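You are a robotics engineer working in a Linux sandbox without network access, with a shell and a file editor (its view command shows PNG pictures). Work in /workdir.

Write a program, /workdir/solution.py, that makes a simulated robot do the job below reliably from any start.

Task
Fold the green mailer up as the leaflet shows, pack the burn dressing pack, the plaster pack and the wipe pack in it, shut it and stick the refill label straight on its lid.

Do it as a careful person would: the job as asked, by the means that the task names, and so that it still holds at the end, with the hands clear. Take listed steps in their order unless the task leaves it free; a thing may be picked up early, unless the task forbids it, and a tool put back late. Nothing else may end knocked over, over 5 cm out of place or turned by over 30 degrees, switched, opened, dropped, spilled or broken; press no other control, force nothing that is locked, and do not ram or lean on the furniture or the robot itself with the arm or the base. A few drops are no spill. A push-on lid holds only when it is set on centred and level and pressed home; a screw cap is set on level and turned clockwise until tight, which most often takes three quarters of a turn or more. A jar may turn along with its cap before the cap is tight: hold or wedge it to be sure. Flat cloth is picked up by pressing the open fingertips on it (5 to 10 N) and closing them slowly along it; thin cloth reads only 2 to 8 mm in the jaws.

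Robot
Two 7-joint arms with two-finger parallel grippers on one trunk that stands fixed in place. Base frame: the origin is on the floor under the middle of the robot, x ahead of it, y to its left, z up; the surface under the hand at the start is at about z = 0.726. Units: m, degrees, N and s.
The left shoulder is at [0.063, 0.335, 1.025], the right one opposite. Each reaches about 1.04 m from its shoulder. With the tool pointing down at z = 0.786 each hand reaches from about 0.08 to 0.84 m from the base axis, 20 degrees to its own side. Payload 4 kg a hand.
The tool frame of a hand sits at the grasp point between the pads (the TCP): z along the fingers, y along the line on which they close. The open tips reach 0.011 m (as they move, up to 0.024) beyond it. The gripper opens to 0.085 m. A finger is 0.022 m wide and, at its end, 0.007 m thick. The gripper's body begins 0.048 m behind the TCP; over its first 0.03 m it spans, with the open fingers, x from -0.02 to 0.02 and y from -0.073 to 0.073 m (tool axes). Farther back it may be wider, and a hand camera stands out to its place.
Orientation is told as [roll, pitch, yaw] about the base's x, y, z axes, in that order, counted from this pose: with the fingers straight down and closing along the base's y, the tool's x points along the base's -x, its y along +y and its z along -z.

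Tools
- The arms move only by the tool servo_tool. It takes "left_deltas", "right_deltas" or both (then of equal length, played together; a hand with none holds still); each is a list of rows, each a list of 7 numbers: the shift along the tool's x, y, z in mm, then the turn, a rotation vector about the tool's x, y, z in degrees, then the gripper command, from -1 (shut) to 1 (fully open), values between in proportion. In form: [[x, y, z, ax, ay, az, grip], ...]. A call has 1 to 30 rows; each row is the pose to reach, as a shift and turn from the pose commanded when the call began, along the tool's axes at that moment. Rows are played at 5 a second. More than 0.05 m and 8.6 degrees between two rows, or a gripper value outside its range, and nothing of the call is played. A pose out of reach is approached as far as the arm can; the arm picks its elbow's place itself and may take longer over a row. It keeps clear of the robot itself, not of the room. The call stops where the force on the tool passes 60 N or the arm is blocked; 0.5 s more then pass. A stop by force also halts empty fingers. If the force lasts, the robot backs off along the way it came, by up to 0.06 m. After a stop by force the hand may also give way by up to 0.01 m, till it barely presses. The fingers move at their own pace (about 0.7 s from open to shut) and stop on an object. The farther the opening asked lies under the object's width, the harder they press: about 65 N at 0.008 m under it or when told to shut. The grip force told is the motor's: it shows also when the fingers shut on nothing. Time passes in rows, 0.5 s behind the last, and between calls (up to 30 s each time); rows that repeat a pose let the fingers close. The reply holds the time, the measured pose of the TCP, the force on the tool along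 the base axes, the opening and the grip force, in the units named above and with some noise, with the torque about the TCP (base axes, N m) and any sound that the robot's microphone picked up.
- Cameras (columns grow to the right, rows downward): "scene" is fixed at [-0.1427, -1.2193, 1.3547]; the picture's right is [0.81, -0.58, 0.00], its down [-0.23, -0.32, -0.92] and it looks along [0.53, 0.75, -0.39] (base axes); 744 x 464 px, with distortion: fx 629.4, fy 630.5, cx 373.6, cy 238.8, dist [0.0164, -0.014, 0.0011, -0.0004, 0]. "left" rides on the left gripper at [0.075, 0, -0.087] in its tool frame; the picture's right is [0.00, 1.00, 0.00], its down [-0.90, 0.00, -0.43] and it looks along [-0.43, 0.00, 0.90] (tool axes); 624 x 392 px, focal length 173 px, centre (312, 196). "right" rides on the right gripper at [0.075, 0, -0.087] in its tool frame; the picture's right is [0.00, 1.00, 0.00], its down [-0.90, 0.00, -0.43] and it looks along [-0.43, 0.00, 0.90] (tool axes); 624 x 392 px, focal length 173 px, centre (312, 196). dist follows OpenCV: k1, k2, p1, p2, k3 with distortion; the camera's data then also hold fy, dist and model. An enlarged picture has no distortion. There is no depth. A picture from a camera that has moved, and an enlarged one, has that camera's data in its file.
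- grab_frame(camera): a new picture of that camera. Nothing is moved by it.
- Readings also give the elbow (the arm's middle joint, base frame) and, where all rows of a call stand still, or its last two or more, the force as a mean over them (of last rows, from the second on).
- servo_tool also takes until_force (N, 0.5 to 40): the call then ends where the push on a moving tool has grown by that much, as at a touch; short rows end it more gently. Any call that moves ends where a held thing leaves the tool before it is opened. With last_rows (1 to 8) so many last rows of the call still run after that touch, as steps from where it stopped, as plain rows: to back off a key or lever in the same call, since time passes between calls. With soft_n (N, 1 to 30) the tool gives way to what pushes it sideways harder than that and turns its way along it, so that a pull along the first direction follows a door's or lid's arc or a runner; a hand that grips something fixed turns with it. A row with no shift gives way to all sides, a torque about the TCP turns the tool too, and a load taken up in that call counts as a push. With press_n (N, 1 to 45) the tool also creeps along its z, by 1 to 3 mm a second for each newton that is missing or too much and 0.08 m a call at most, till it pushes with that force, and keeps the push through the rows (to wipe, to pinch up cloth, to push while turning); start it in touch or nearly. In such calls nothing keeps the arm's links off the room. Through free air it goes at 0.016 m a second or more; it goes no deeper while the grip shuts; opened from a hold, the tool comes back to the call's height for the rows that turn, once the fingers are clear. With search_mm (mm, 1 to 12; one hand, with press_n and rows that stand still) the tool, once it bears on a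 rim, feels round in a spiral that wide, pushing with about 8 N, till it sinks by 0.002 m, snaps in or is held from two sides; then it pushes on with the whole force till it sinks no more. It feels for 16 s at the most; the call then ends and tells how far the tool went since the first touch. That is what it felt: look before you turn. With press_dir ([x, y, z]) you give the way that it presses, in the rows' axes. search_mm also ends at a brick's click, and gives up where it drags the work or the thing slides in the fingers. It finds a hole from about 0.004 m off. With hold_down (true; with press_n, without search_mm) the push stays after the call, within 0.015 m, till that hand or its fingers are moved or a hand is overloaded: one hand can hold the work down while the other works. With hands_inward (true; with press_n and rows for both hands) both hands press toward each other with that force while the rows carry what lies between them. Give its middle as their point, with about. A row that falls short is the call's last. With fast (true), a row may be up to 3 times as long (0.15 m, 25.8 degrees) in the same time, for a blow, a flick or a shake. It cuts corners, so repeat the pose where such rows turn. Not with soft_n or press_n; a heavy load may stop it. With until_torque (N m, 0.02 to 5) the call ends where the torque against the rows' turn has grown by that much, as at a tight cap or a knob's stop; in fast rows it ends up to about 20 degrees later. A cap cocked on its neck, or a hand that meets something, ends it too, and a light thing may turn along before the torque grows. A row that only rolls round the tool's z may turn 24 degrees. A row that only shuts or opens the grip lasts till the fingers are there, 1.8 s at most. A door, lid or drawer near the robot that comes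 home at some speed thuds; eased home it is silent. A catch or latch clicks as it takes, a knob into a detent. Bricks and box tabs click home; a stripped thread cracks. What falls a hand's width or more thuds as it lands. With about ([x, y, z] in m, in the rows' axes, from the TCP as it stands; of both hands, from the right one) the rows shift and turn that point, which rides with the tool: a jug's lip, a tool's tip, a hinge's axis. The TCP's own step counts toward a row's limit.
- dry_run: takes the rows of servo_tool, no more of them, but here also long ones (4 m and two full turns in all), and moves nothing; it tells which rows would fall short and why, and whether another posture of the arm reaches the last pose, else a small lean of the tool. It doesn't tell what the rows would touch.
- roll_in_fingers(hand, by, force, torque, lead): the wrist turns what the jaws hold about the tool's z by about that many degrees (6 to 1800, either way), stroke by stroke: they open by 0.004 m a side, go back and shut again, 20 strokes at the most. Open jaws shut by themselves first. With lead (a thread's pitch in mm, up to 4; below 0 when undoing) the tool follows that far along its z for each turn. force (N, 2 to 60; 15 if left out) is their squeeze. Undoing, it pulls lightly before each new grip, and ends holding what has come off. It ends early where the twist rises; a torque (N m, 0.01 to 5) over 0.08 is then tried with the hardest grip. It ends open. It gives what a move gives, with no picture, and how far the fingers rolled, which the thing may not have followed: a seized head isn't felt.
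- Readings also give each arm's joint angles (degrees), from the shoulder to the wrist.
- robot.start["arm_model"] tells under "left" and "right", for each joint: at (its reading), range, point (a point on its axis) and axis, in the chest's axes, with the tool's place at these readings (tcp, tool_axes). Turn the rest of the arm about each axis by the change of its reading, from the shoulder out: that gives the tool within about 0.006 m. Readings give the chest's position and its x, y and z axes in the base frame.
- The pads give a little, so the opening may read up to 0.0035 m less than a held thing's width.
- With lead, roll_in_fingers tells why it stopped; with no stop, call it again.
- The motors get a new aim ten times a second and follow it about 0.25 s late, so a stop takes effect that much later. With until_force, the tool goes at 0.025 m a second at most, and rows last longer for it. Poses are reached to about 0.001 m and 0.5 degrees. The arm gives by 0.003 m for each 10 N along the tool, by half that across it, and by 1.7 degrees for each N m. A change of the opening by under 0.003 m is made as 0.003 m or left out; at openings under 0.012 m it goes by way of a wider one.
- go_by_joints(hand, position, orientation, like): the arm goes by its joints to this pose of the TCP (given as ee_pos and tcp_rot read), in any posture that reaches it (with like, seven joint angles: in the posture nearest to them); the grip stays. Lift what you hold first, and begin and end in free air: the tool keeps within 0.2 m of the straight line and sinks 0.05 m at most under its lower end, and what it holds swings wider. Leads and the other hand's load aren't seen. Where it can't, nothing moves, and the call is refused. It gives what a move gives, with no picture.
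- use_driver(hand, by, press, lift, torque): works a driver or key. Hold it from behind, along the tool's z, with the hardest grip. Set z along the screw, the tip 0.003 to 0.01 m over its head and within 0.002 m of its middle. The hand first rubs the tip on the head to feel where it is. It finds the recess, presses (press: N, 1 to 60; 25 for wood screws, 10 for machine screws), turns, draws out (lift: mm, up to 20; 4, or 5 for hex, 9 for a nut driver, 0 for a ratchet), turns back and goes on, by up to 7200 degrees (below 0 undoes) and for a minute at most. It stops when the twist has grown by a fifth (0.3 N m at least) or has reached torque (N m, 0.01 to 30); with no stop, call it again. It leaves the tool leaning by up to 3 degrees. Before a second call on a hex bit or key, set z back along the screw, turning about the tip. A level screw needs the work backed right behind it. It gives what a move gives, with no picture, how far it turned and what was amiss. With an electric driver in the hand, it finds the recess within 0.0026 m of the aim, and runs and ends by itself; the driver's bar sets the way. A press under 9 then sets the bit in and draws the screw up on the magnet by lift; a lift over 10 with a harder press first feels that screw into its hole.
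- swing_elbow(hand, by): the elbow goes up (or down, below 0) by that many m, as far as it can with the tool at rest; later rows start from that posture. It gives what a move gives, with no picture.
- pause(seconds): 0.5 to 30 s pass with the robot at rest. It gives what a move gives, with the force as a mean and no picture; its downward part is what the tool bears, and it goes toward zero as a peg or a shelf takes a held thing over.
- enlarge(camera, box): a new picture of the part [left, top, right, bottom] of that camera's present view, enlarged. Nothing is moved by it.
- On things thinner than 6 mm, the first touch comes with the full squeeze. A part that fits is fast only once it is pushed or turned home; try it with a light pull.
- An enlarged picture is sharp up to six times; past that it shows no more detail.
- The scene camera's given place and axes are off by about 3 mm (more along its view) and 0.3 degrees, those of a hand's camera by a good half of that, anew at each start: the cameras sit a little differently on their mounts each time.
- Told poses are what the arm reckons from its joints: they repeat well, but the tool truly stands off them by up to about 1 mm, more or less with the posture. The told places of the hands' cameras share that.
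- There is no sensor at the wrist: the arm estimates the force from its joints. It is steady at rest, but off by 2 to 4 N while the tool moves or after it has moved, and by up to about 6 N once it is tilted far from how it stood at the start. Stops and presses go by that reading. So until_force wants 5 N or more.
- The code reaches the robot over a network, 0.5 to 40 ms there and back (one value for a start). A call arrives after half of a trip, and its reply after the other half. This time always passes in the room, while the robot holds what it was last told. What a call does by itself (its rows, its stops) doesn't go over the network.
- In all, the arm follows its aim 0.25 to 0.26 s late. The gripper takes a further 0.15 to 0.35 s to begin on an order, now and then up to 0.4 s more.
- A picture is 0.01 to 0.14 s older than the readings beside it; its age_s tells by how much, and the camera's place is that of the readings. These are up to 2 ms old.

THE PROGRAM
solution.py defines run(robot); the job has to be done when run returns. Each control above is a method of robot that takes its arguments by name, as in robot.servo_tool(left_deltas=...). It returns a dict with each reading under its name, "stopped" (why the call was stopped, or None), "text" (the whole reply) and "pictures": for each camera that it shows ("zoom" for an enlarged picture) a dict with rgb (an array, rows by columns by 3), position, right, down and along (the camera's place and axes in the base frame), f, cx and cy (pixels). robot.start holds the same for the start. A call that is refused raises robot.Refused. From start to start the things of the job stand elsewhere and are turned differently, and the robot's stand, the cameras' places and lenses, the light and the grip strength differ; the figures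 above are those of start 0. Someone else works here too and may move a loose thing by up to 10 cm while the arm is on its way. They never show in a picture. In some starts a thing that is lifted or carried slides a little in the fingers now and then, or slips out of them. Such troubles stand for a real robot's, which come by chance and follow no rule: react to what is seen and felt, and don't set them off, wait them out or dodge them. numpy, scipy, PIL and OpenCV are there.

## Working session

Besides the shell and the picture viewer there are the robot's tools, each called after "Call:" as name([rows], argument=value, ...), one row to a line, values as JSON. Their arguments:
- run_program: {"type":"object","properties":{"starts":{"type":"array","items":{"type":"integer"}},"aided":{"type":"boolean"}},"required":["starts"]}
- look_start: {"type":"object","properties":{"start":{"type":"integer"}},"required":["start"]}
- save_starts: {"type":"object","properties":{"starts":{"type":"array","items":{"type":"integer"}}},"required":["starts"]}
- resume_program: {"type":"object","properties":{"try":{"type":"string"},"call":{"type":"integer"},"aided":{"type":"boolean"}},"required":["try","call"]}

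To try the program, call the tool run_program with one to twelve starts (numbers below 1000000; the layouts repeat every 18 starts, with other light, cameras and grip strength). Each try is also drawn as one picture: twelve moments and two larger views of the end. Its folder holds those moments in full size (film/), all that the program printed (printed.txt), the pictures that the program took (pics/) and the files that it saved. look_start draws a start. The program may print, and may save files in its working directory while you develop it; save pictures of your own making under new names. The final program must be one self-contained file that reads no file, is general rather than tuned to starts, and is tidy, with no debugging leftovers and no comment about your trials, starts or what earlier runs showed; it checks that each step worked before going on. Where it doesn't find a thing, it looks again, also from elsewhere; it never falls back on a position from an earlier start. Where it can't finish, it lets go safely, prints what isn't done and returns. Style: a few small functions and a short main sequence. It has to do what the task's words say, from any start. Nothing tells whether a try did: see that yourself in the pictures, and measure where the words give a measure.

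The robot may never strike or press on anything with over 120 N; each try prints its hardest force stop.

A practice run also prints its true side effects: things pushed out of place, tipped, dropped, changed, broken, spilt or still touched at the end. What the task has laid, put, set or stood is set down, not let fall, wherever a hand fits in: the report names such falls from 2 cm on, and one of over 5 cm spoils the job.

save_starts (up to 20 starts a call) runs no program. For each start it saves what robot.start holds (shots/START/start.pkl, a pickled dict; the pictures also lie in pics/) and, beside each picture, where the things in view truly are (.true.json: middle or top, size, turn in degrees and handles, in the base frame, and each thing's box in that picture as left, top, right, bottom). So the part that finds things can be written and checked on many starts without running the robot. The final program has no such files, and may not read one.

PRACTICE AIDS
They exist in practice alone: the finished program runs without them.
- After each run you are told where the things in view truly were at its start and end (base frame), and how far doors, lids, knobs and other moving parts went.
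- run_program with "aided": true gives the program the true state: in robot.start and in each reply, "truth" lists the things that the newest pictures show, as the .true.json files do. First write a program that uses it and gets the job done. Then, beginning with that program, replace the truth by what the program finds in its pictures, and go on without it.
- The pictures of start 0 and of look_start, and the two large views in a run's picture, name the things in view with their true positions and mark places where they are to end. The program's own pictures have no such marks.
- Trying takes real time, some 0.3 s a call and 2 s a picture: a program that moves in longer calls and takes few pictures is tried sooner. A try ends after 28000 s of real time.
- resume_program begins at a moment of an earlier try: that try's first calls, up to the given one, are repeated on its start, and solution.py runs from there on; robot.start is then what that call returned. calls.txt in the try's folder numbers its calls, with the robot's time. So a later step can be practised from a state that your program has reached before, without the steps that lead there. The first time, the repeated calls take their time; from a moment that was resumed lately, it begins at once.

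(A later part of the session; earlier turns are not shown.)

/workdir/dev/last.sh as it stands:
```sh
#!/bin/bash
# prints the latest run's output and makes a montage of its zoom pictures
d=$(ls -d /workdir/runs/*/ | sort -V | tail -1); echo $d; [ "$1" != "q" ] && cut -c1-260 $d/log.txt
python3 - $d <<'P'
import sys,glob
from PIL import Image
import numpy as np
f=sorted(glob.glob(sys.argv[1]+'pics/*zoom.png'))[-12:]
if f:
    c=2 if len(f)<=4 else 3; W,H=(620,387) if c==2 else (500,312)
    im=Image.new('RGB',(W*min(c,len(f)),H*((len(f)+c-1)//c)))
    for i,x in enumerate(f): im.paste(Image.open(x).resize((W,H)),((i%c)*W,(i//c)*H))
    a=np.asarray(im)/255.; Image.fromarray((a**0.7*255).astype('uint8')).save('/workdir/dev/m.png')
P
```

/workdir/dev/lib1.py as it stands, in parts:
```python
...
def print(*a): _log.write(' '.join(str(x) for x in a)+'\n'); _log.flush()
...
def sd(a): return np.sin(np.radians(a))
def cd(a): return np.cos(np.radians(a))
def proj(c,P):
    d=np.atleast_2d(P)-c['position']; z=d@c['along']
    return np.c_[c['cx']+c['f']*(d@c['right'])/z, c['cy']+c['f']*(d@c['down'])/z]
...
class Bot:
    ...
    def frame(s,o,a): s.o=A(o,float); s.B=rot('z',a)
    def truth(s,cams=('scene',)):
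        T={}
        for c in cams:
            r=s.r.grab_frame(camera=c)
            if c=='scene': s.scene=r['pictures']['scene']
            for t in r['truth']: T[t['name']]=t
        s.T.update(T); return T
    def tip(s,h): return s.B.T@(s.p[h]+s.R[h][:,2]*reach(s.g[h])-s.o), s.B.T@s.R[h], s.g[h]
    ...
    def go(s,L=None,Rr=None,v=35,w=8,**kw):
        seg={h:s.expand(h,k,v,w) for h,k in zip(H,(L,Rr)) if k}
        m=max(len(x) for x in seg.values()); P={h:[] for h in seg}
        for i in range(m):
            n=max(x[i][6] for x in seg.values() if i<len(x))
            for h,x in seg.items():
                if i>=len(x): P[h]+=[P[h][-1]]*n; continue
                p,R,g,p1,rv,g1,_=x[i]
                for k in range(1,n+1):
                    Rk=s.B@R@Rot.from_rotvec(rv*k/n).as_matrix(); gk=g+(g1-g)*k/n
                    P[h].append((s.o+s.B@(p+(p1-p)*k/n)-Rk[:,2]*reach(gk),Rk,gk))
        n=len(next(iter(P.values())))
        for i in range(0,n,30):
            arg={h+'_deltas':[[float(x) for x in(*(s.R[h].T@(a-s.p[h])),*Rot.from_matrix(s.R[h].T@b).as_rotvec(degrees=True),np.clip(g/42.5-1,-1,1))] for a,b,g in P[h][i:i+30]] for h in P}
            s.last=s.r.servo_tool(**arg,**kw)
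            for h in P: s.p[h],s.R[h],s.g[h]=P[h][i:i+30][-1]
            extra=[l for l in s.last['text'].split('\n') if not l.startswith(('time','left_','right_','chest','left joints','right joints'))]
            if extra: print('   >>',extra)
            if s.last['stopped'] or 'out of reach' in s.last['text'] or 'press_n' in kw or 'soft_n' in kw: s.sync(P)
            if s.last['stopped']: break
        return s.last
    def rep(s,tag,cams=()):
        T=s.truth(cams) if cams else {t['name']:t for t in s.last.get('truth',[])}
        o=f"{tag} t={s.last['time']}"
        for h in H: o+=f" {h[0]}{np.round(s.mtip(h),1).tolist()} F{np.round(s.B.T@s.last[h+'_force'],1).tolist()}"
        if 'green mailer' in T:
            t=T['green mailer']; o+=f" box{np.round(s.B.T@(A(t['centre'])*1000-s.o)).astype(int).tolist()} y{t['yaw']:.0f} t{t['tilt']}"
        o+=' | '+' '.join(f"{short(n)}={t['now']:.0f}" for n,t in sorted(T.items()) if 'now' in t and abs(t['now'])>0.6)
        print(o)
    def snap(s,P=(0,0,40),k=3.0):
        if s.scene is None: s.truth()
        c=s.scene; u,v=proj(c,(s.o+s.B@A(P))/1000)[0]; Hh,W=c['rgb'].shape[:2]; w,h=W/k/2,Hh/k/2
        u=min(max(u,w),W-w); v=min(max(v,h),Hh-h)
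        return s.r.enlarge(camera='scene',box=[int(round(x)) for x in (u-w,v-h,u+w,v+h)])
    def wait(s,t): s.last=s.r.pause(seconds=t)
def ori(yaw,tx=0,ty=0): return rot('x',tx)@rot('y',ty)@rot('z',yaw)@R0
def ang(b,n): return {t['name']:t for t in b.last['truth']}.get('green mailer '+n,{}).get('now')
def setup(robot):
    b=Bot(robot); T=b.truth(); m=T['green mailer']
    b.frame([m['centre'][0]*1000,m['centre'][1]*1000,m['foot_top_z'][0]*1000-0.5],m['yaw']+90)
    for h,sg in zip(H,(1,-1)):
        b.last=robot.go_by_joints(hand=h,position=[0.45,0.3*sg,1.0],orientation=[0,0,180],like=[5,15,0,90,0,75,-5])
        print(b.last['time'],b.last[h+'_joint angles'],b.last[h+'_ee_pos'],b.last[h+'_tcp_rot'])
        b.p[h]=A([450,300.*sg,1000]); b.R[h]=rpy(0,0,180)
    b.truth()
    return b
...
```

View /workdir/dev/m.png

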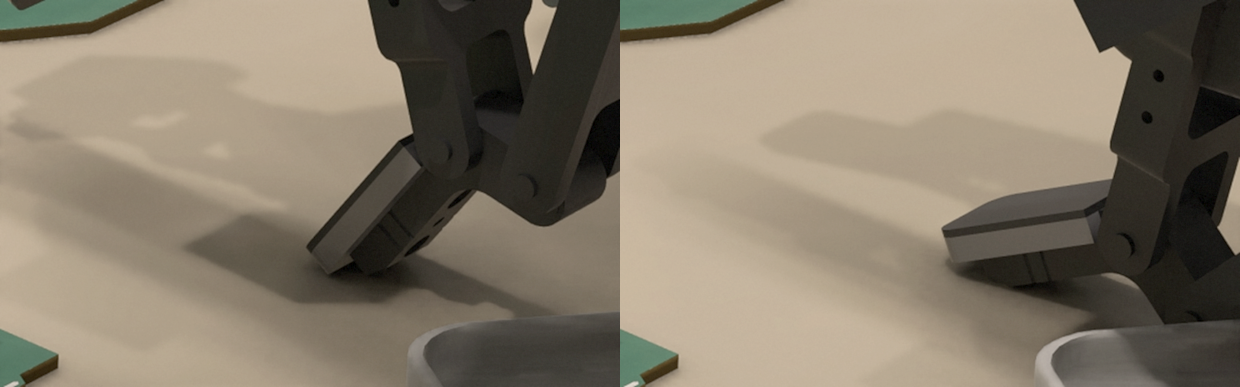

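```bash
cd /workdir
cat dev/lib1.py > solution.py; cat >> solution.py <<'E'
def run(robot):
    b=setup(robot)
    b.go([([50,0,60],ori(180,-30,0),0)],[([-240,-30,60],ori(180),0)])
    b.go([([50,0,12],),([50,0,-2],)]); b.go([([-50,0,-2],)],v=10); b.rep('dragged')
    b.go([([-50,0,30],)]); b.rep('up',['scene']); m=b.T['green mailer']; b.frame([m['centre'][0]*1000,m['centre'][1]*1000,b.o[2]],m['yaw']+90)
    b.go([([10,65,30],ori(180,-35,0)),([10,65,-10],)],[([-145,-30,40],ori(180,0,-45)),([-145,-30,-20],)]); b.snap((-80,0,30))
    def Q(a,r=50,t=45):
        R=ori(180,0,-t); return (A([-62-(r*cd(a)+1.5*sd(a)),-30,1.5+r*sd(a)-1.5*cd(a)])-11*R[:,0],R)
    b.go(None,[Q(-10)]); cur=-10
    for top in (10,20,30,45,60,75,90,90,110,130,150):
        b.go(None,[Q(a,50,45 if a<90 else 45-(a-90)*.7) for a in np.linspace(cur,top,max(2,int((top-cur)/8)))],v=10); b.wait(.5); b.rep(f'to {top}')
        if top in(90,130): b.snap((-80,0,30))
        cur=-10 if top<50 else 10
        b.go(None,[Q(a,50,45 if a<90 else 45-(a-90)*.7) for a in np.linspace(top,cur,max(2,int((top-cur)/8)))],v=10); a0=ang(b,'front wall'); b.wait(3); print('   released',a0,ang(b,'front wall'),b.last['right_force'])
    b.wait(30); b.rep('30s')
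    b.snap((-80,0,30))
E
```

```text
(no output)
```

Call:
run_program(starts=[12], aided=true)

```text
start 12: the program ran to its end; ended at 161 s after 61 calls; force stops 0; side effects: refill is still touched; picture: runs/014_start12/film.png
truly, at the start (base frame, m): green mailer middle [0.617, 0.078, 0.726], turned -88.0 degrees; burn dressing pack middle [0.692, -0.373, 0.737], turned 144.0 degrees; green mailer inside top [0.621, 0.078, 0.728], turned -88.0 degrees; plaster pack middle [0.741, -0.306, 0.737], turned 142.0 degrees; wipe pack middle [0.642, -0.442, 0.737], turned 146.0 degrees; refill label middle [0.638, 0.397, 0.8], turned -102.0 degrees; green mailer right inner wall middle [0.624, -0.13, 0.726], turned to 0.0 degrees (shut 90.0, open 0.0); green mailer right front ear middle [0.527, -0.047, 0.726], turned to -0.0 degrees (shut 90.0, open 0.0); green mailer right wall top middle [0.623, -0.092, 0.726], turned to 0.0 degrees (shut 90.0, open 0.0); green mailer left front ear middle [0.519, 0.198, 0.726], turned to -0.0 degrees (shut 90.0, open 0.0); green mailer front wall middle [0.522, 0.075, 0.726], turned to 0.0 degrees (shut 90.0, open 0.0); green mailer right outer wall middle [0.621, -0.055, 0.726], turned to 0.0 degrees (shut 90.0, open 0.0); refill tray middle [0.692, -0.373, 0.732], turned 144.0 degrees; green mailer left outer wall middle [0.613, 0.211, 0.726], turned to 0.0 degrees (shut 90.0, open 0.0); green mailer left wall top middle [0.612, 0.249, 0.726], turned to 0.0 degrees (shut 90.0, open 0.0); green mailer left inner wall middle [0.611, 0.286, 0.726], turned to 0.0 degrees (shut 90.0, open 0.0)
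truly, at the end (base frame, m): green mailer middle [0.566, 0.074, 0.726], turned -85.0 degrees; burn dressing pack middle [0.692, -0.373, 0.737], turned 144.0 degrees; green mailer inside top [0.57, 0.074, 0.728], turned -85.0 degrees; plaster pack middle [0.741, -0.306, 0.737], turned 142.0 degrees; wipe pack middle [0.642, -0.442, 0.737], turned 146.0 degrees; refill label middle [0.638, 0.397, 0.8], turned -102.0 degrees; green mailer left outer wall middle [0.556, 0.206, 0.726], turned to 0.0 degrees (shut 90.0, open 0.0); green mailer front wall middle [0.496, 0.068, 0.759], turned to 74.1 degrees (shut 90.0, open 0.0); green mailer left front ear middle [0.486, 0.19, 0.758], turned to -0.8 degrees (shut 90.0, open 0.0); green mailer left wall top middle [0.553, 0.244, 0.726], turned to -0.0 degrees (shut 90.0, open 0.0); green mailer left back ear middle [0.651, 0.204, 0.726], turned to 0.0 degrees (shut 90.0, open 0.0); green mailer back wall middle [0.662, 0.082, 0.726], turned to 0.0 degrees (shut 90.0, open 0.0); green mailer right front ear middle [0.506, -0.054, 0.758], turned to -0.8 degrees (shut 90.0, open 0.0); green mailer left inner wall middle [0.55, 0.281, 0.726], turned to -0.0 degrees (shut 90.0, open 0.0); green mailer right outer wall middle [0.577, -0.059, 0.726], turned to -0.0 degrees (shut 90.0, open 0.0); green mailer left lid wing middle [0.748, 0.202, 0.726], turned to 0.0 degrees (shut 90.0, open 0.0)
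truly, parts that move: green mailer right inner wall turns from 90 (shut) to 0 (open) degrees: 0 at the start, 0 to 0 on the way, 0 at the end; green mailer right front ear turns from 90 (shut) to 0 (open) degrees: -0 at the start, -8.4 to -0 on the way, -0.8 at the end; green mailer right wall top turns from 90 (shut) to 0 (open) degrees: 0 at the start, 0 to 0 on the way, -0 at the end; green mailer left front ear turns from 90 (shut) to 0 (open) degrees: -0 at the start, -8.4 to -0 on the way, -0.8 at the end; green mailer front wall turns from 90 (shut) to 0 (open) degrees: 0 at the start, 0 to 139.1 on the way, 74.1 at the end; green mailer right outer wall turns from 90 (shut) to 0 (open) degrees: 0 at the start, 0 to 0 on the way, -0 at the end; green mailer left outer wall turns from 90 (shut) to 0 (open) degrees: 0 at the start, 0 to 0 on the way, 0 at the end; green mailer left wall top turns from 90 (shut) to 0 (open) degrees: 0 at the start, 0 to 0 on the way, -0 at the end
```

```bash
cd /workdir; dev/last.sh
```

```text
/workdir/runs/014_start12/
8.2 [4.3, 14.0, 0.1, 99.0, 0.0, 66.9, -4.3] [0.4505, 0.3, 1.0003] [-0.1, 0.1, -180.0]
16.4 [2.2, 14.1, -2.6, 99.1, 0.8, 66.8, -4.9] [0.45, -0.2997, 0.9999] [0.1, 0.0, -179.8]
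dragged t=22.9 l[-44.7, 0.6, 3.6] F[4.1, 2.4, 10.7] r[-239.7, -29.9, 60.0] F[2.8, -1.1, 1.4] box[-55, -1, 2] y-87 t0 | 
up t=23.8 l[-50.2, -0.6, 29.8] F[-0.7, 0.8, 0.6] r[-239.7, -29.9, 60.0] F[3.2, -1.2, 1.6] box[-56, -1, 2] y-87 t0 | 
to 10 t=31.7 l[10.8, 63.0, 3.7] F[-6.9, 3.2, 27.6] r[-122.5, -30.8, 0.2] F[-3.5, -1.1, -0.2] box[3, -1, 1] y-86 t0 | F=15
   released 14.4 13.9 [-13.6, -9.7, 31.6]
to 20 t=38.8 l[11.3, 62.9, 3.7] F[-6.4, 2.4, 27.5] r[-119.8, -30.9, 7.3] F[-4.3, -2.3, -2.4] box[4, -1, 1] y-86 t0 | F=21
   released 14.9 14.7 [-9.4, -5.3, 32.0]
to 30 t=46.4 l[11.4, 62.8, 3.6] F[-6.0, 2.3, 27.3] r[-115.5, -30.1, 16.1] F[-1.5, -1.4, -1.3] box[4, -1, 1] y-86 t0 | F=29
   released 16.2 15.9 [-8.3, -6.4, 32.1]
to 45 t=54.2 l[11.6, 62.7, 3.6] F[-5.8, 2.1, 27.3] r[-106.7, -30.2, 28.0] F[-0.3, -2.5, 0.6] box[4, -1, 1] y-86 t0 | F=41
   released 18.5 18.5 [-10.1, -4.6, 33.7]
to 60 t=62.5 l[11.8, 62.6, 3.6] F[-5.4, 1.8, 27.1] r[-98.7, -29.8, 35.6] F[-2.7, 0.0, -1.0] box[5, -1, 1] y-85 t0 | F=52
   released 24.3 24.3 [1.6, -0.4, 4.5]
to 75 t=70.9 l[11.9, 62.6, 3.6] F[-5.2, 1.7, 26.9] r[-86.2, -29.2, 42.1] F[-1.0, -0.4, 0.4] box[5, -1, 1] y-85 t0 | F=66
   released 32.3 32.3 [-1.8, -1.0, 6.0]
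to 90 t=80.1 l[11.8, 62.7, 3.8] F[-4.9, 1.6, 26.7] r[-73.0, -29.2, 44.9] F[-0.4, -0.2, 3.3] box[5, -1, 1] y-85 t0 | F=81
   released 40.3 40.3 [1.4, -1.9, 4.3]
to 90 t=89.7 l[11.9, 62.6, 3.9] F[-4.7, 1.3, 26.7] r[-72.9, -29.1, 44.7] F[-1.0, 1.0, 1.0] box[5, -1, 1] y-85 t0 | F=81
   released 43.0 43.0 [0.5, -1.2, 5.1]
to 110 t=99.9 l[12.0, 62.6, 3.9] F[-4.7, 1.3, 26.6] r[-56.8, -29.5, 44.5] F[-0.7, -0.5, 0.8] box[5, -1, 1] y-85 t0 | F=101
   released 52.4 52.4 [1.1, 0.7, 5.0]
to 130 t=110.8 l[12.2, 62.6, 3.9] F[-4.5, 1.2, 26.6] r[-42.4, -29.5, 39.4] F[-1.6, -0.6, 3.4] box[5, -1, 1] y-85 t0 | F=121
   released 63.5 63.5 [0.8, 1.2, 5.2]
to 150 t=122.8 l[12.3, 62.6, 3.9] F[-4.1, 1.1, 26.5] r[-32.2, -29.5, 32.3] F[-4.0, -1.3, 6.8] box[5, -1, 1] y-85 t0 | F=139 lfe=-8 rfe=-8
   released 74.1 74.1 [-0.6, 2.3, 2.4]
30s t=160.8 l[12.8, 62.5, 3.9] F[-4.1, 0.9, 26.5] r[-120.4, -29.8, 2.2] F[-0.4, 1.7, 2.5] box[5, -1, 1] y-85 t0 | F=74 lfe=-1 rfe=-1
```

View /workdir/dev/m.png

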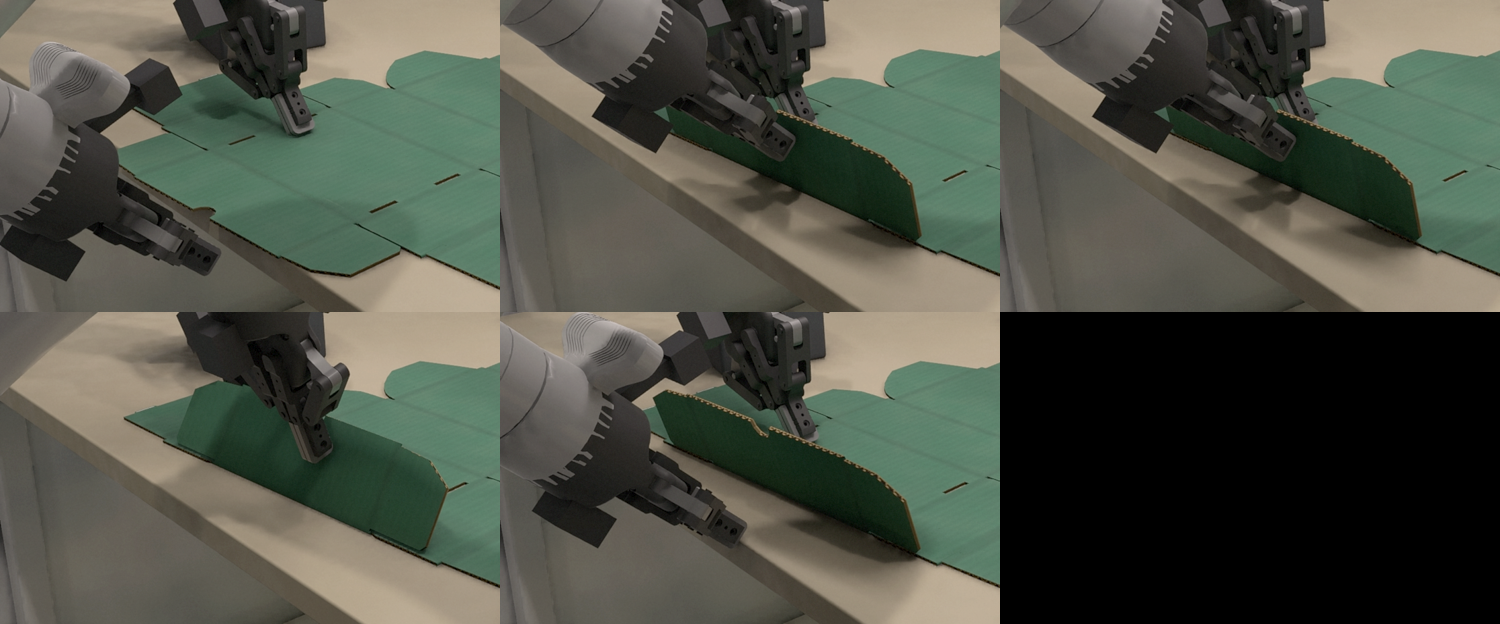

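```bash
cd /workdir
cat dev/lib1.py > solution.py; cat >> solution.py <<'E'
def reframe(b):
    m=b.truth(('scene','left','right'))['green mailer']; b.frame([m['centre'][0]*1000,m['centre'][1]*1000,b.o[2]],m['yaw']+90)
def run(robot):
    b=setup(robot); C=('scene','left','right')
    b.go(None,[([60,0,60],ori(180),0)])
    for z,d in ((1,-40),(-5,40)):
        u=b.tip('right')[0][0]
        b.go(None,[([u,0,12],),([u,0,z],),(None,)]); b.go(None,[([u+d,0,z],)],v=8); b.rep('dragged')
        b.go(None,[([u+d,0,30],)])
    b.go(None,[([60,0,40],ori(180),85),(None,),(None,)])
    for z,d in ((0,-40),(-4,40)):
        u=b.tip('right')[0][0]
        b.go(None,[([u,0,12],),([u,0,z],),(None,)]); b.go(None,[([u+d,0,z],)],v=8); b.rep('dragged open')
        b.go(None,[([u+d,0,30],)])
    b.go(None,[([0,-260,60],ori(90),0)]); reframe(b)
    b.go([([0,-20,60],ori(180,-15),0),([0,-20,10],),([0,-20,-7],)],[([0,-258,10],ori(90)),([0,-258,-1],)])
    b.go(None,[([0,-250.5+7,-1],)],v=5); b.rep('pre')
    for aa in ((1,2,4,6),(8,11,14),(18,22,26,30),(35,40,45)):
        b.go(None,[([0,-98.4-11-134*cd(a),134*sd(a)],) for a in aa],v=15); b.rep(f'lift{aa[-1]}',['right'])
    b.snap((0,-150,30)); b.go(None,[([0,-270,90],)]); b.rep('rel',C)
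    b.go([([0,-20,60],),([0,205,60],ori(180,-2),85)]); reframe(b)
    b.go([([0,203,10],ori(180,-2)),([0,203,0.5],)],[([0,-200,150],),([0,20,150],ori(180,15)),([0,20,10],),([0,20,-7],)])
    b.go([([0,203,2],ori(180,-4)),([0,197-7,2],)],v=5); b.rep('pre')
    for aa in ((1,2,4,6),(8,11,14),(18,22,26,30)):
        b.go([([0,98.4-42.5*cd(4+a)+134*cd(a),134*sd(a)+42.5*sd(4+a)],ori(180,-4-a)) for a in aa],v=15); b.rep(f'lift{aa[-1]}',['left'])
    b.snap((0,150,30)); b.go([([0,230,100],)]); b.rep('rel',C)
E
```

```text
(no output)
```

Call:
run_program(starts=[12], aided=true)

```text
start 12: the program ran to its end; ended at 62 s after 54 calls; force stops 1, the hardest at 60 N; side effects: refill label feed is still touched; refill label is still touched; picture: runs/015_start12/film.png
truly, at the start (base frame, m): green mailer middle [0.617, 0.078, 0.726], turned -88.0 degrees; burn dressing pack middle [0.692, -0.373, 0.737], turned 144.0 degrees; green mailer inside top [0.621, 0.078, 0.728], turned -88.0 degrees; plaster pack middle [0.741, -0.306, 0.737], turned 142.0 degrees; wipe pack middle [0.642, -0.442, 0.737], turned 146.0 degrees; refill label middle [0.638, 0.397, 0.8], turned -102.0 degrees; green mailer right inner wall middle [0.624, -0.13, 0.726], turned to 0.0 degrees (shut 90.0, open 0.0); green mailer right front ear middle [0.527, -0.047, 0.726], turned to -0.0 degrees (shut 90.0, open 0.0); green mailer right wall top middle [0.623, -0.092, 0.726], turned to 0.0 degrees (shut 90.0, open 0.0); green mailer left front ear middle [0.519, 0.198, 0.726], turned to -0.0 degrees (shut 90.0, open 0.0); green mailer front wall middle [0.522, 0.075, 0.726], turned to 0.0 degrees (shut 90.0, open 0.0); green mailer right outer wall middle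 [0.621, -0.055, 0.726], turned to 0.0 degrees (shut 90.0, open 0.0); refill tray middle [0.692, -0.373, 0.732], turned 144.0 degrees; green mailer left outer wall middle [0.613, 0.211, 0.726], turned to 0.0 degrees (shut 90.0, open 0.0); green mailer left wall top middle [0.612, 0.249, 0.726], turned to 0.0 degrees (shut 90.0, open 0.0); green mailer left inner wall middle [0.611, 0.286, 0.726], turned to 0.0 degrees (shut 90.0, open 0.0)
truly, at the end (base frame, m): green mailer middle [0.634, 0.083, 0.726], turned -89.0 degrees; burn dressing pack middle [0.692, -0.373, 0.737], turned 144.0 degrees; green mailer inside top [0.638, 0.083, 0.728], turned -89.0 degrees; plaster pack middle [0.741, -0.306, 0.737], turned 142.0 degrees; wipe pack middle [0.642, -0.442, 0.737], turned 146.0 degrees; refill label middle [0.64, 0.408, 0.8], turned -105.0 degrees; green mailer left inner wall middle [0.63, 0.291, 0.726], turned to -0.0 degrees (shut 90.0, open 0.0); label feeder middle [0.676, 0.399, 0.762], turned -105.0 degrees; green mailer left wall top middle [0.631, 0.254, 0.726], turned to -0.0 degrees (shut 90.0, open 0.0); green mailer left outer wall middle [0.631, 0.216, 0.726], turned to 0.0 degrees (shut 90.0, open 0.0); green mailer right outer wall middle [0.636, -0.05, 0.727], turned to 0.6 degrees (shut 90.0, open 0.0); green mailer right wall top middle [0.637, -0.087, 0.727], turned to -0.4 degrees (shut 90.0, open 0.0); green mailer left back ear middle [0.726, 0.208, 0.726], turned to 0.0 degrees (shut 90.0, open 0.0); green mailer left front ear middle [0.537, 0.204, 0.726], turned to 0.0 degrees (shut 90.0, open 0.0); green mailer right inner wall middle [0.638, -0.125, 0.727], turned to -0.2 degrees (shut 90.0, open 0.0); green mailer right front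 ear middle [0.541, -0.041, 0.726], turned to 0.0 degrees (shut 90.0, open 0.0)
truly, parts that move: green mailer right inner wall turns from 90 (shut) to 0 (open) degrees: 0 at the start, -0.2 to 12.6 on the way, -0.2 at the end; green mailer right front ear turns from 90 (shut) to 0 (open) degrees: -0 at the start, -0 to -0 on the way, 0 at the end; green mailer right wall top turns from 90 (shut) to 0 (open) degrees: 0 at the start, -0.4 to 12.7 on the way, -0.4 at the end; green mailer left front ear turns from 90 (shut) to 0 (open) degrees: -0 at the start, -0 to -0 on the way, 0 at the end; green mailer front wall turns from 90 (shut) to 0 (open) degrees: 0 at the start, 0 to 0 on the way, 0 at the end; green mailer right outer wall turns from 90 (shut) to 0 (open) degrees: 0 at the start, 0 to 1.6 on the way, 0.6 at the end; green mailer left outer wall turns from 90 (shut) to 0 (open) degrees: 0 at the start, 0 to 0 on the way, 0 at the end; green mailer left wall top turns from 90 (shut) to 0 (open) degrees: 0 at the start, 0 to 0 on the way, -0 at the end
```

```bash
cd /workdir; dev/last.sh
```

```text
/workdir/runs/015_start12/
8.2 [4.2, 14.2, 0.1, 98.9, 0.0, 67.1, -4.1] [0.4505, 0.3003, 1.0001] [0.0, -0.2, -180.0]
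16.4 [2.8, 14.3, -1.7, 98.8, 0.4, 67.2, -4.3] [0.4498, -0.3004, 0.9996] [0.0, -0.3, -179.7]
   >> ['right hand out of reach, approached as far as the arm can: row 14 (row 14: joint 4 at its end (1 is at the shoulder); short by 0.013 m and 0.0 degrees)']
dragged t=23.0 l[-159.0, 227.8, 264.5] F[-1.5, 0.3, -0.2] r[14.7, -0.0, 2.9] F[3.2, -0.8, 5.3] box[-13, 0, 2] y-88 t0 | 
dragged t=26.4 l[-159.2, 227.8, 264.8] F[-1.3, 0.2, 0.2] r[51.2, 3.1, 2.9] F[-3.7, -0.2, 13.3] box[11, 3, 2] y-88 t0 | 
   >> ['right hand out of reach, approached as far as the arm can: row 1 (row 1: joint 4 at its end (1 is at the shoulder); short by 0.007 m and 0.0 degrees)']
dragged open t=31.0 l[-158.9, 227.8, 264.5] F[-1.1, 0.8, 0.6] r[14.6, 0.7, 3.1] F[4.0, -0.8, 3.2] box[-4, 3, 2] y-89 t0 | 
dragged open t=34.5 l[-159.1, 227.8, 264.7] F[-0.7, 0.5, 0.5] r[52.2, 2.8, 2.7] F[-3.1, -0.3, 8.8] box[17, 4, 2] y-89 t0 | 
pre t=42.9 l[0.6, -20.4, 2.1] F[-8.0, 4.0, 16.6] r[-0.7, -251.6, 0.2] F[1.3, -9.4, 2.5] box[0, 0, 2] y-89 t0 | 
lift6 t=44.2 l[0.7, -20.4, 2.1] F[-8.1, 4.1, 16.9] r[-0.7, -250.7, 14.2] F[0.6, -7.0, 0.4] box[0, 0, 2] y-89 t0 | riw=4 row=2 rwt=4
lift14 t=45.3 l[0.7, -20.4, 2.1] F[-7.8, 4.1, 16.6] r[-0.1, -245.0, 32.9] F[0.9, -7.2, 2.2] box[0, 0, 2] y-89 t0 | riw=13 row=1 rwt=13
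lift30 t=46.8 l[0.7, -20.4, 2.1] F[-7.9, 4.0, 16.9] r[-0.6, -225.5, 67.7] F[1.9, -0.8, 0.2] box[0, 0, 2] y-89 t0 | 
lift45 t=48.0 l[0.7, -20.4, 2.1] F[-7.8, 3.9, 16.7] r[-0.8, -203.3, 96.0] F[1.1, -0.5, 0.9] box[0, 0, 2] y-89 t0 | 
rel t=49.1 l[0.7, -20.4, 2.1] F[-7.0, 3.3, 16.2] r[-1.3, -269.3, 90.9] F[1.2, -0.3, 0.1] box[0, 0, 2] y-89 t0 | 
   >> ['stops so far: 1, the hardest at 60 N', 'stopped in row 10 (left hand): the force on the tool passed its limit at 60 N (the readings are from after the stop); the commanded pose is now the measured one']
   >> ['stops so far: 1, the hardest at 60 N']
pre t=56.9 l[6.0, 196.5, 36.3] F[-18.5, 4.2, 50.1] r[-1.6, -113.7, 151.6] F[1.3, 0.4, 2.0] box[0, 0, 2] y-89 t0 | 
   >> ['stops so far: 1, the hardest at 60 N']
lift6 t=58.2 l[4.8, 192.1, 44.0] F[-12.3, 0.2, 35.3] r[-1.2, -113.5, 151.4] F[1.8, 0.5, 2.5] box[0, 0, 2] y-89 t0 | 
   >> ['stops so far: 1, the hardest at 60 N']
lift14 t=59.4 l[3.3, 188.1, 55.1] F[-5.4, -1.2, 16.3] r[-0.6, -113.4, 151.2] F[1.2, -0.7, 1.7] box[0, 0, 2] y-89 t0 | 
   >> ['stops so far: 1, the hardest at 60 N']
lift30 t=60.8 l[1.1, 180.1, 89.7] F[-0.5, 1.0, -0.8] r[-0.3, -113.5, 150.9] F[0.8, -0.2, 1.1] box[0, 0, 2] y-89 t0 | 
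   >> ['stops so far: 1, the hardest at 60 N']
rel t=61.7 l[1.9, 232.4, 98.9] F[-1.1, 2.1, 3.7] r[-0.4, -113.4, 151.0] F[1.2, -0.3, 0.3] box[0, 0, 2] y-89 t0 | 
```

```bash
cd /workdir
python3 - <<'E'
s=open('/workdir/dev/lib1.py').read()
s=s.replace("    for h,sg in zip(H,(1,-1)):\n        b.last=robot.go_by","    if robot.start['time']>1: return b\n    for h,sg in zip(H,(1,-1)):\n        b.last=robot.go_by")
s=s.replace("T=b.truth(); m=T['green mailer']","T=b.truth(('left','right','scene')); m=T['green mailer']")
s=s.replace("        print(b.last['time'],b.last[h+'_joint angles'],b.last[h+'_ee_pos'],b.last[h+'_tcp_rot'])\n","").replace("('time','left_'","('stops so far','time','left_'")
open('/workdir/dev/lib1.py','w').write(s)
E
sed -n 34,46p runs/014_start12/calls.txt | tr '\n' ';'
cat dev/lib1.py > solution.py; cat >> solution.py <<'E'
def run(robot):
    b=setup(robot); b.rep('start')
    b.go([([10,65,60],),([-35,200,60],ori(180)),([-35,200,10],),([-35,200,-5],)])
    m=b.truth()['green mailer']; b.frame([m['centre'][0]*1000,m['centre'][1]*1000,b.o[2]],m['yaw']+90)
    def Q(a,r=55):
        t=45 if a<60 else max(0,45-(a-60))
        R=ori(180,0,-t); return (A([-62-(r*cd(a)+1.5*sd(a)),-30,1.5+r*sd(a)-1.5*cd(a)])-11*R[:,0],R)
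    def sweep(a,c): b.go(None,[Q(x) for x in np.linspace(a,c,max(2,int(abs(a-c)/8)))],v=15)
    sweep(30,30)
    for top,hold in ((100,0),(100,0),(100,0),(100,5),(100,20),(100,0),(135,0),(135,10),(150,0),(160,0),(170,0),(170,10)):
        sweep(30,top); a=ang(b,'front wall')
        if hold: b.wait(hold)
        if top>130: b.rep('')
        sweep(top,30); print(top,hold,a,'released',ang(b,'front wall'))
    b.rep('end')
E
```

```text
34 70.9 s pause;35 73.0 s servo_tool;36 76.5 s pause;37 79.1 s servo_tool;38 80.1 s pause;39 80.1 s enlarge;40 82.6 s servo_tool;41 86.1 s pause;42 88.7 s servo_tool;43 89.7 s pause;44 89.7 s enlarge;45 92.2 s servo_tool;46 95.7 s pause;
```

Call:
resume_program(try="014_start12", call=37, aided=true)

```text
start 12: the program ran to its end; ended at 218 s after 34 calls; force stops 0; side effects: refill left inner is still touched; picture: runs/016_start12/film.png
truly, at the start (base frame, m): green mailer middle [0.617, 0.078, 0.726], turned -88.0 degrees; burn dressing pack middle [0.692, -0.373, 0.737], turned 144.0 degrees; green mailer inside top [0.621, 0.078, 0.728], turned -88.0 degrees; plaster pack middle [0.741, -0.306, 0.737], turned 142.0 degrees; wipe pack middle [0.642, -0.442, 0.737], turned 146.0 degrees; refill label middle [0.638, 0.397, 0.8], turned -102.0 degrees; green mailer right inner wall middle [0.624, -0.13, 0.726], turned to 0.0 degrees (shut 90.0, open 0.0); green mailer right front ear middle [0.527, -0.047, 0.726], turned to -0.0 degrees (shut 90.0, open 0.0); green mailer right wall top middle [0.623, -0.092, 0.726], turned to 0.0 degrees (shut 90.0, open 0.0); green mailer left front ear middle [0.519, 0.198, 0.726], turned to -0.0 degrees (shut 90.0, open 0.0); green mailer front wall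 middle [0.522, 0.075, 0.726], turned to 0.0 degrees (shut 90.0, open 0.0); green mailer right outer wall middle [0.621, -0.055, 0.726], turned to 0.0 degrees (shut 90.0, open 0.0); refill tray middle [0.692, -0.373, 0.732], turned 144.0 degrees; green mailer left outer wall middle [0.613, 0.211, 0.726], turned to 0.0 degrees (shut 90.0, open 0.0); green mailer left wall top middle [0.612, 0.249, 0.726], turned to 0.0 degrees (shut 90.0, open 0.0); green mailer left inner wall middle [0.611, 0.286, 0.726], turned to 0.0 degrees (shut 90.0, open 0.0)
truly, at the end (base frame, m): green mailer middle [0.63, 0.09, 0.726], turned -77.0 degrees; burn dressing pack middle [0.692, -0.373, 0.737], turned 144.0 degrees; green mailer inside top [0.634, 0.091, 0.728], turned -77.0 degrees; plaster pack middle [0.741, -0.306, 0.737], turned 142.0 degrees; wipe pack middle [0.642, -0.442, 0.737], turned 146.0 degrees; refill label middle [0.638, 0.397, 0.8], turned -102.0 degrees; green mailer left inner wall middle [0.581, 0.292, 0.726], turned to 0.7 degrees (shut 90.0, open 0.0); green mailer left wall top middle [0.59, 0.256, 0.726], turned to -0.7 degrees (shut 90.0, open 0.0); green mailer left front ear middle [0.535, 0.192, 0.759], turned to -12.6 degrees (shut 90.0, open 0.0); green mailer front wall middle [0.569, 0.075, 0.761], turned to 88.1 degrees (shut 90.0, open 0.0); green mailer left outer wall middle [0.599, 0.219, 0.726], turned to -0.0 degrees (shut 90.0, open 0.0); green mailer right front ear middle [0.591, -0.045, 0.759], turned to -12.6 degrees (shut 90.0, open 0.0); green mailer left back ear middle [0.693, 0.231, 0.727], turned to 0.1 degrees (shut 90.0, open 0.0); green mailer right outer wall middle [0.661, -0.04, 0.726], turned to 0.0 degrees (shut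 90.0, open 0.0); label feeder middle [0.674, 0.389, 0.762], turned -102.0 degrees; green mailer right wall top middle [0.67, -0.076, 0.727], turned to -0.0 degrees (shut 90.0, open 0.0)
truly, parts that move: green mailer right inner wall turns from 90 (shut) to 0 (open) degrees: 0 at the start, 0 to 0 on the way, -0 at the end; green mailer right front ear turns from 90 (shut) to 0 (open) degrees: -0 at the start, -27.8 to -0 on the way, -12.6 at the end; green mailer right wall top turns from 90 (shut) to 0 (open) degrees: 0 at the start, 0 to 0 on the way, -0 at the end; green mailer left front ear turns from 90 (shut) to 0 (open) degrees: -0 at the start, -27.8 to -0 on the way, -12.6 at the end; green mailer front wall turns from 90 (shut) to 0 (open) degrees: 0 at the start, 0 to 148.2 on the way, 88.1 at the end; green mailer right outer wall turns from 90 (shut) to 0 (open) degrees: 0 at the start, 0 to 0.2 on the way, 0 at the end; green mailer left outer wall turns from 90 (shut) to 0 (open) degrees: 0 at the start, -0.7 to 0 on the way, -0 at the end; green mailer left wall top turns from 90 (shut) to 0 (open) degrees: 0 at the start, -0.7 to 0 on the way, -0.7 at the end
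```

```bash
cd /workdir; dev/last.sh
```

```text
/workdir/runs/016_start12/
start t=79.1 l[9.3, 63.7, 3.8] F[-4.9, 1.6, 26.8] r[-79.3, -25.0, 45.0] F[-0.6, -0.0, 3.4] box[0, 0, 2] y-85 t0 | F=80
100 0 71.4 released 37.4
100 0 73.7 released 37.9
100 0 74.0 released 38.2
100 5 75.7 released 39.9
100 20 76.9 released 41.9
100 0 77.1 released 42.4
 t=148.7 l[-65.1, 201.6, 1.5] F[-7.7, 1.7, 37.3] r[-32.5, -30.7, 43.2] F[-1.6, -1.2, 4.9] box[22, 6, 1] y-77 t0 | F=111 liw=1 lwt=-1
135 0 110.8 released 54.4
 t=167.0 l[-65.0, 201.4, 1.7] F[-7.7, 1.6, 37.2] r[-33.3, -30.4, 41.6] F[-1.4, -2.4, 4.9] box[23, 6, 1] y-77 t0 | F=110 liw=1 lwt=-1
135 10 110.5 released 64.3
 t=175.2 l[-65.0, 201.4, 1.7] F[-7.7, 1.6, 37.3] r[-23.3, -31.0, 32.5] F[-0.6, 0.5, 5.2] box[23, 6, 1] y-77 t0 | F=129 liw=1 lwt=-1
150 0 129.0 released 68.3
 t=184.1 l[-64.9, 201.3, 1.7] F[-7.2, 1.6, 36.9] r[-20.2, -30.5, 27.1] F[-3.5, -1.7, 10.8] box[23, 6, 1] y-77 t0 | F=138 lfe=-2 liw=1 lwt=-1 rfe=-2
160 0 137.6 released 73.0
 t=193.4 l[-64.9, 201.3, 1.7] F[-6.7, 1.6, 36.4] r[-18.1, -30.5, 25.2] F[-10.5, -4.5, 23.2] box[23, 6, 1] y-77 t0 | F=141 lfe=-7 liw=1 lwt=-1 rfe=-7
170 0 141.4 released 77.3
 t=213.5 l[-64.8, 201.3, 1.7] F[-6.8, 1.4, 36.5] r[-15.3, -29.8, 22.0] F[-2.7, -1.1, 15.7] box[23, 6, 1] y-77 t0 | F=148 lfe=-28 liw=1 lwt=-1 rfe=-28
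170 10 141.4 released 88.1
end t=218.2 l[-64.7, 201.2, 1.7] F[-7.3, 1.4, 37.2] r[-116.1, -31.1, 18.0] F[2.3, -0.4, 3.2] box[23, 6, 1] y-77 t0 | F=88 lfe=-13 liw=1 lwt=-1 rfe=-13
```

```bash
cd /workdir
python3 - <<'E'
import pickle,numpy as np,cv2,json
from PIL import Image
s=0.004
Y,X=np.meshgrid(np.arange(0.75,-0.75,-s),np.arange(1.25,0.25,-s))
tiles=[]
for i in range(18):
    d=pickle.load(open(f'/workdir/shots/{i}/start.pkl','rb'))
    z=[t for t in json.load(open(f'/workdir/shots/{i}/pics/000_scene.true.json'))['things'] if t['name']=='green mailer'][0]['foot_top_z'][0]
    c=d['pictures']['scene']; P=np.dstack([X,Y,np.full_like(X,z)])-c['position']
    Q=np.dstack([P@c['right'],P@c['down'],P@c['along']]).reshape(-1,3)
    K=np.array([[c['f'],0,c['cx']],[0,c.get('fy',c['f']),c['cy']],[0,0,1]])
    uv=cv2.projectPoints(Q,np.zeros(3),np.zeros(3),K,c.get('dist',np.zeros(5)))[0].reshape(X.shape+(2,)).astype('f4')
    w=cv2.remap(c['rgb'],uv[...,0],uv[...,1],cv2.INTER_LINEAR); w=((w/255.)**0.7*255).astype('uint8')
    for x in (0.4,0.6,0.8,1.0): w[int(round((1.25-x)/s)),::3]=(255,0,0)
    for y in (-.4,0,.4): w[::3,int(round((0.75-y)/s))]=(255,0,0)
    cv2.putText(w,str(i),(5,20),0,0.7,(255,255,0),2); tiles.append(w)
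    print(i,c['rgb'].shape,c['f'],c.get('model'),[ (d['pictures'][h]['rgb'].shape[:2],d['pictures'][h]['f'],d['pictures'][h].get('model'),np.round(d['pictures'][h]['position']-d[h+'_ee_pos'],3).tolist(),d['pictures'][h]['along'].round(2).tolist()) for h in('left',)])
Image.fromarray(np.vstack([np.hstack((tiles+[tiles[0]*0]*2)[i:i+4]) for i in range(0,20,4)])).save('dev/m.png')
E
```

```text
0 (464, 744, 3) 629.4 radial [((392, 624), 173.1, None, [-0.076, -0.001, 0.088], [0.43, 0.0, -0.9])]
1 (464, 744, 3) 629.4 radial [((392, 624), 173.1, None, [-0.075, -0.001, 0.088], [0.43, 0.0, -0.9])]
2 (464, 744, 3) 629.4 radial [((392, 624), 173.1, None, [-0.076, -0.001, 0.087], [0.43, -0.0, -0.9])]
3 (464, 744, 3) 615.0 radial [((392, 624), 173.1, None, [-0.076, -0.001, 0.087], [0.43, -0.0, -0.9])]
4 (464, 744, 3) 629.4 radial [((392, 624), 173.1, None, [-0.075, -0.001, 0.087], [0.43, -0.0, -0.9])]
5 (464, 744, 3) 629.4 radial [((392, 624), 173.1, None, [-0.075, -0.001, 0.087], [0.43, -0.0, -0.9])]
6 (464, 744, 3) 629.4 radial [((392, 624), 173.1, None, [-0.075, -0.001, 0.088], [0.43, -0.0, -0.9])]
7 (464, 744, 3) 629.4 radial [((392, 624), 173.1, None, [-0.076, -0.001, 0.088], [0.43, -0.0, -0.9])]
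8 (464, 744, 3) 595.6 radial [((392, 624), 173.1, None, [-0.076, -0.001, 0.087], [0.43, -0.0, -0.9])]
9 (464, 744, 3) 526.9 radial [((392, 624), 173.1, None, [-0.076, -0.001, 0.087], [0.43, -0.0, -0.9])]
10 (464, 744, 3) 612.3 radial [((392, 624), 173.1, None, [-0.075, -0.001, 0.087], [0.43, 0.0, -0.9])]
11 (464, 744, 3) 560.8 radial [((392, 624), 173.1, None, [-0.075, -0.001, 0.088], [0.43, -0.0, -0.9])]
12 (464, 744, 3) 617.7 radial [((392, 624), 173.1, None, [-0.075, -0.001, 0.087], [0.43, -0.0, -0.9])]
13 (464, 744, 3) 629.4 radial [((392, 624), 173.1, None, [-0.075, -0.001, 0.088], [0.43, 0.0, -0.9])]
14 (464, 744, 3) 629.4 radial [((392, 624), 173.1, None, [-0.076, -0.001, 0.087], [0.43, -0.0, -0.9])]
15 (464, 744, 3) 611.9 radial [((392, 624), 173.1, None, [-0.075, -0.001, 0.087], [0.43, 0.0, -0.9])]
16 (464, 744, 3) 629.4 radial [((392, 624), 173.1, None, [-0.076, -0.001, 0.088], [0.43, 0.0, -0.9])]
17 (464, 744, 3) 629.4 radial [((392, 624), 173.1, None, [-0.076, -0.001, 0.087], [0.43, -0.0, -0.9])]
```

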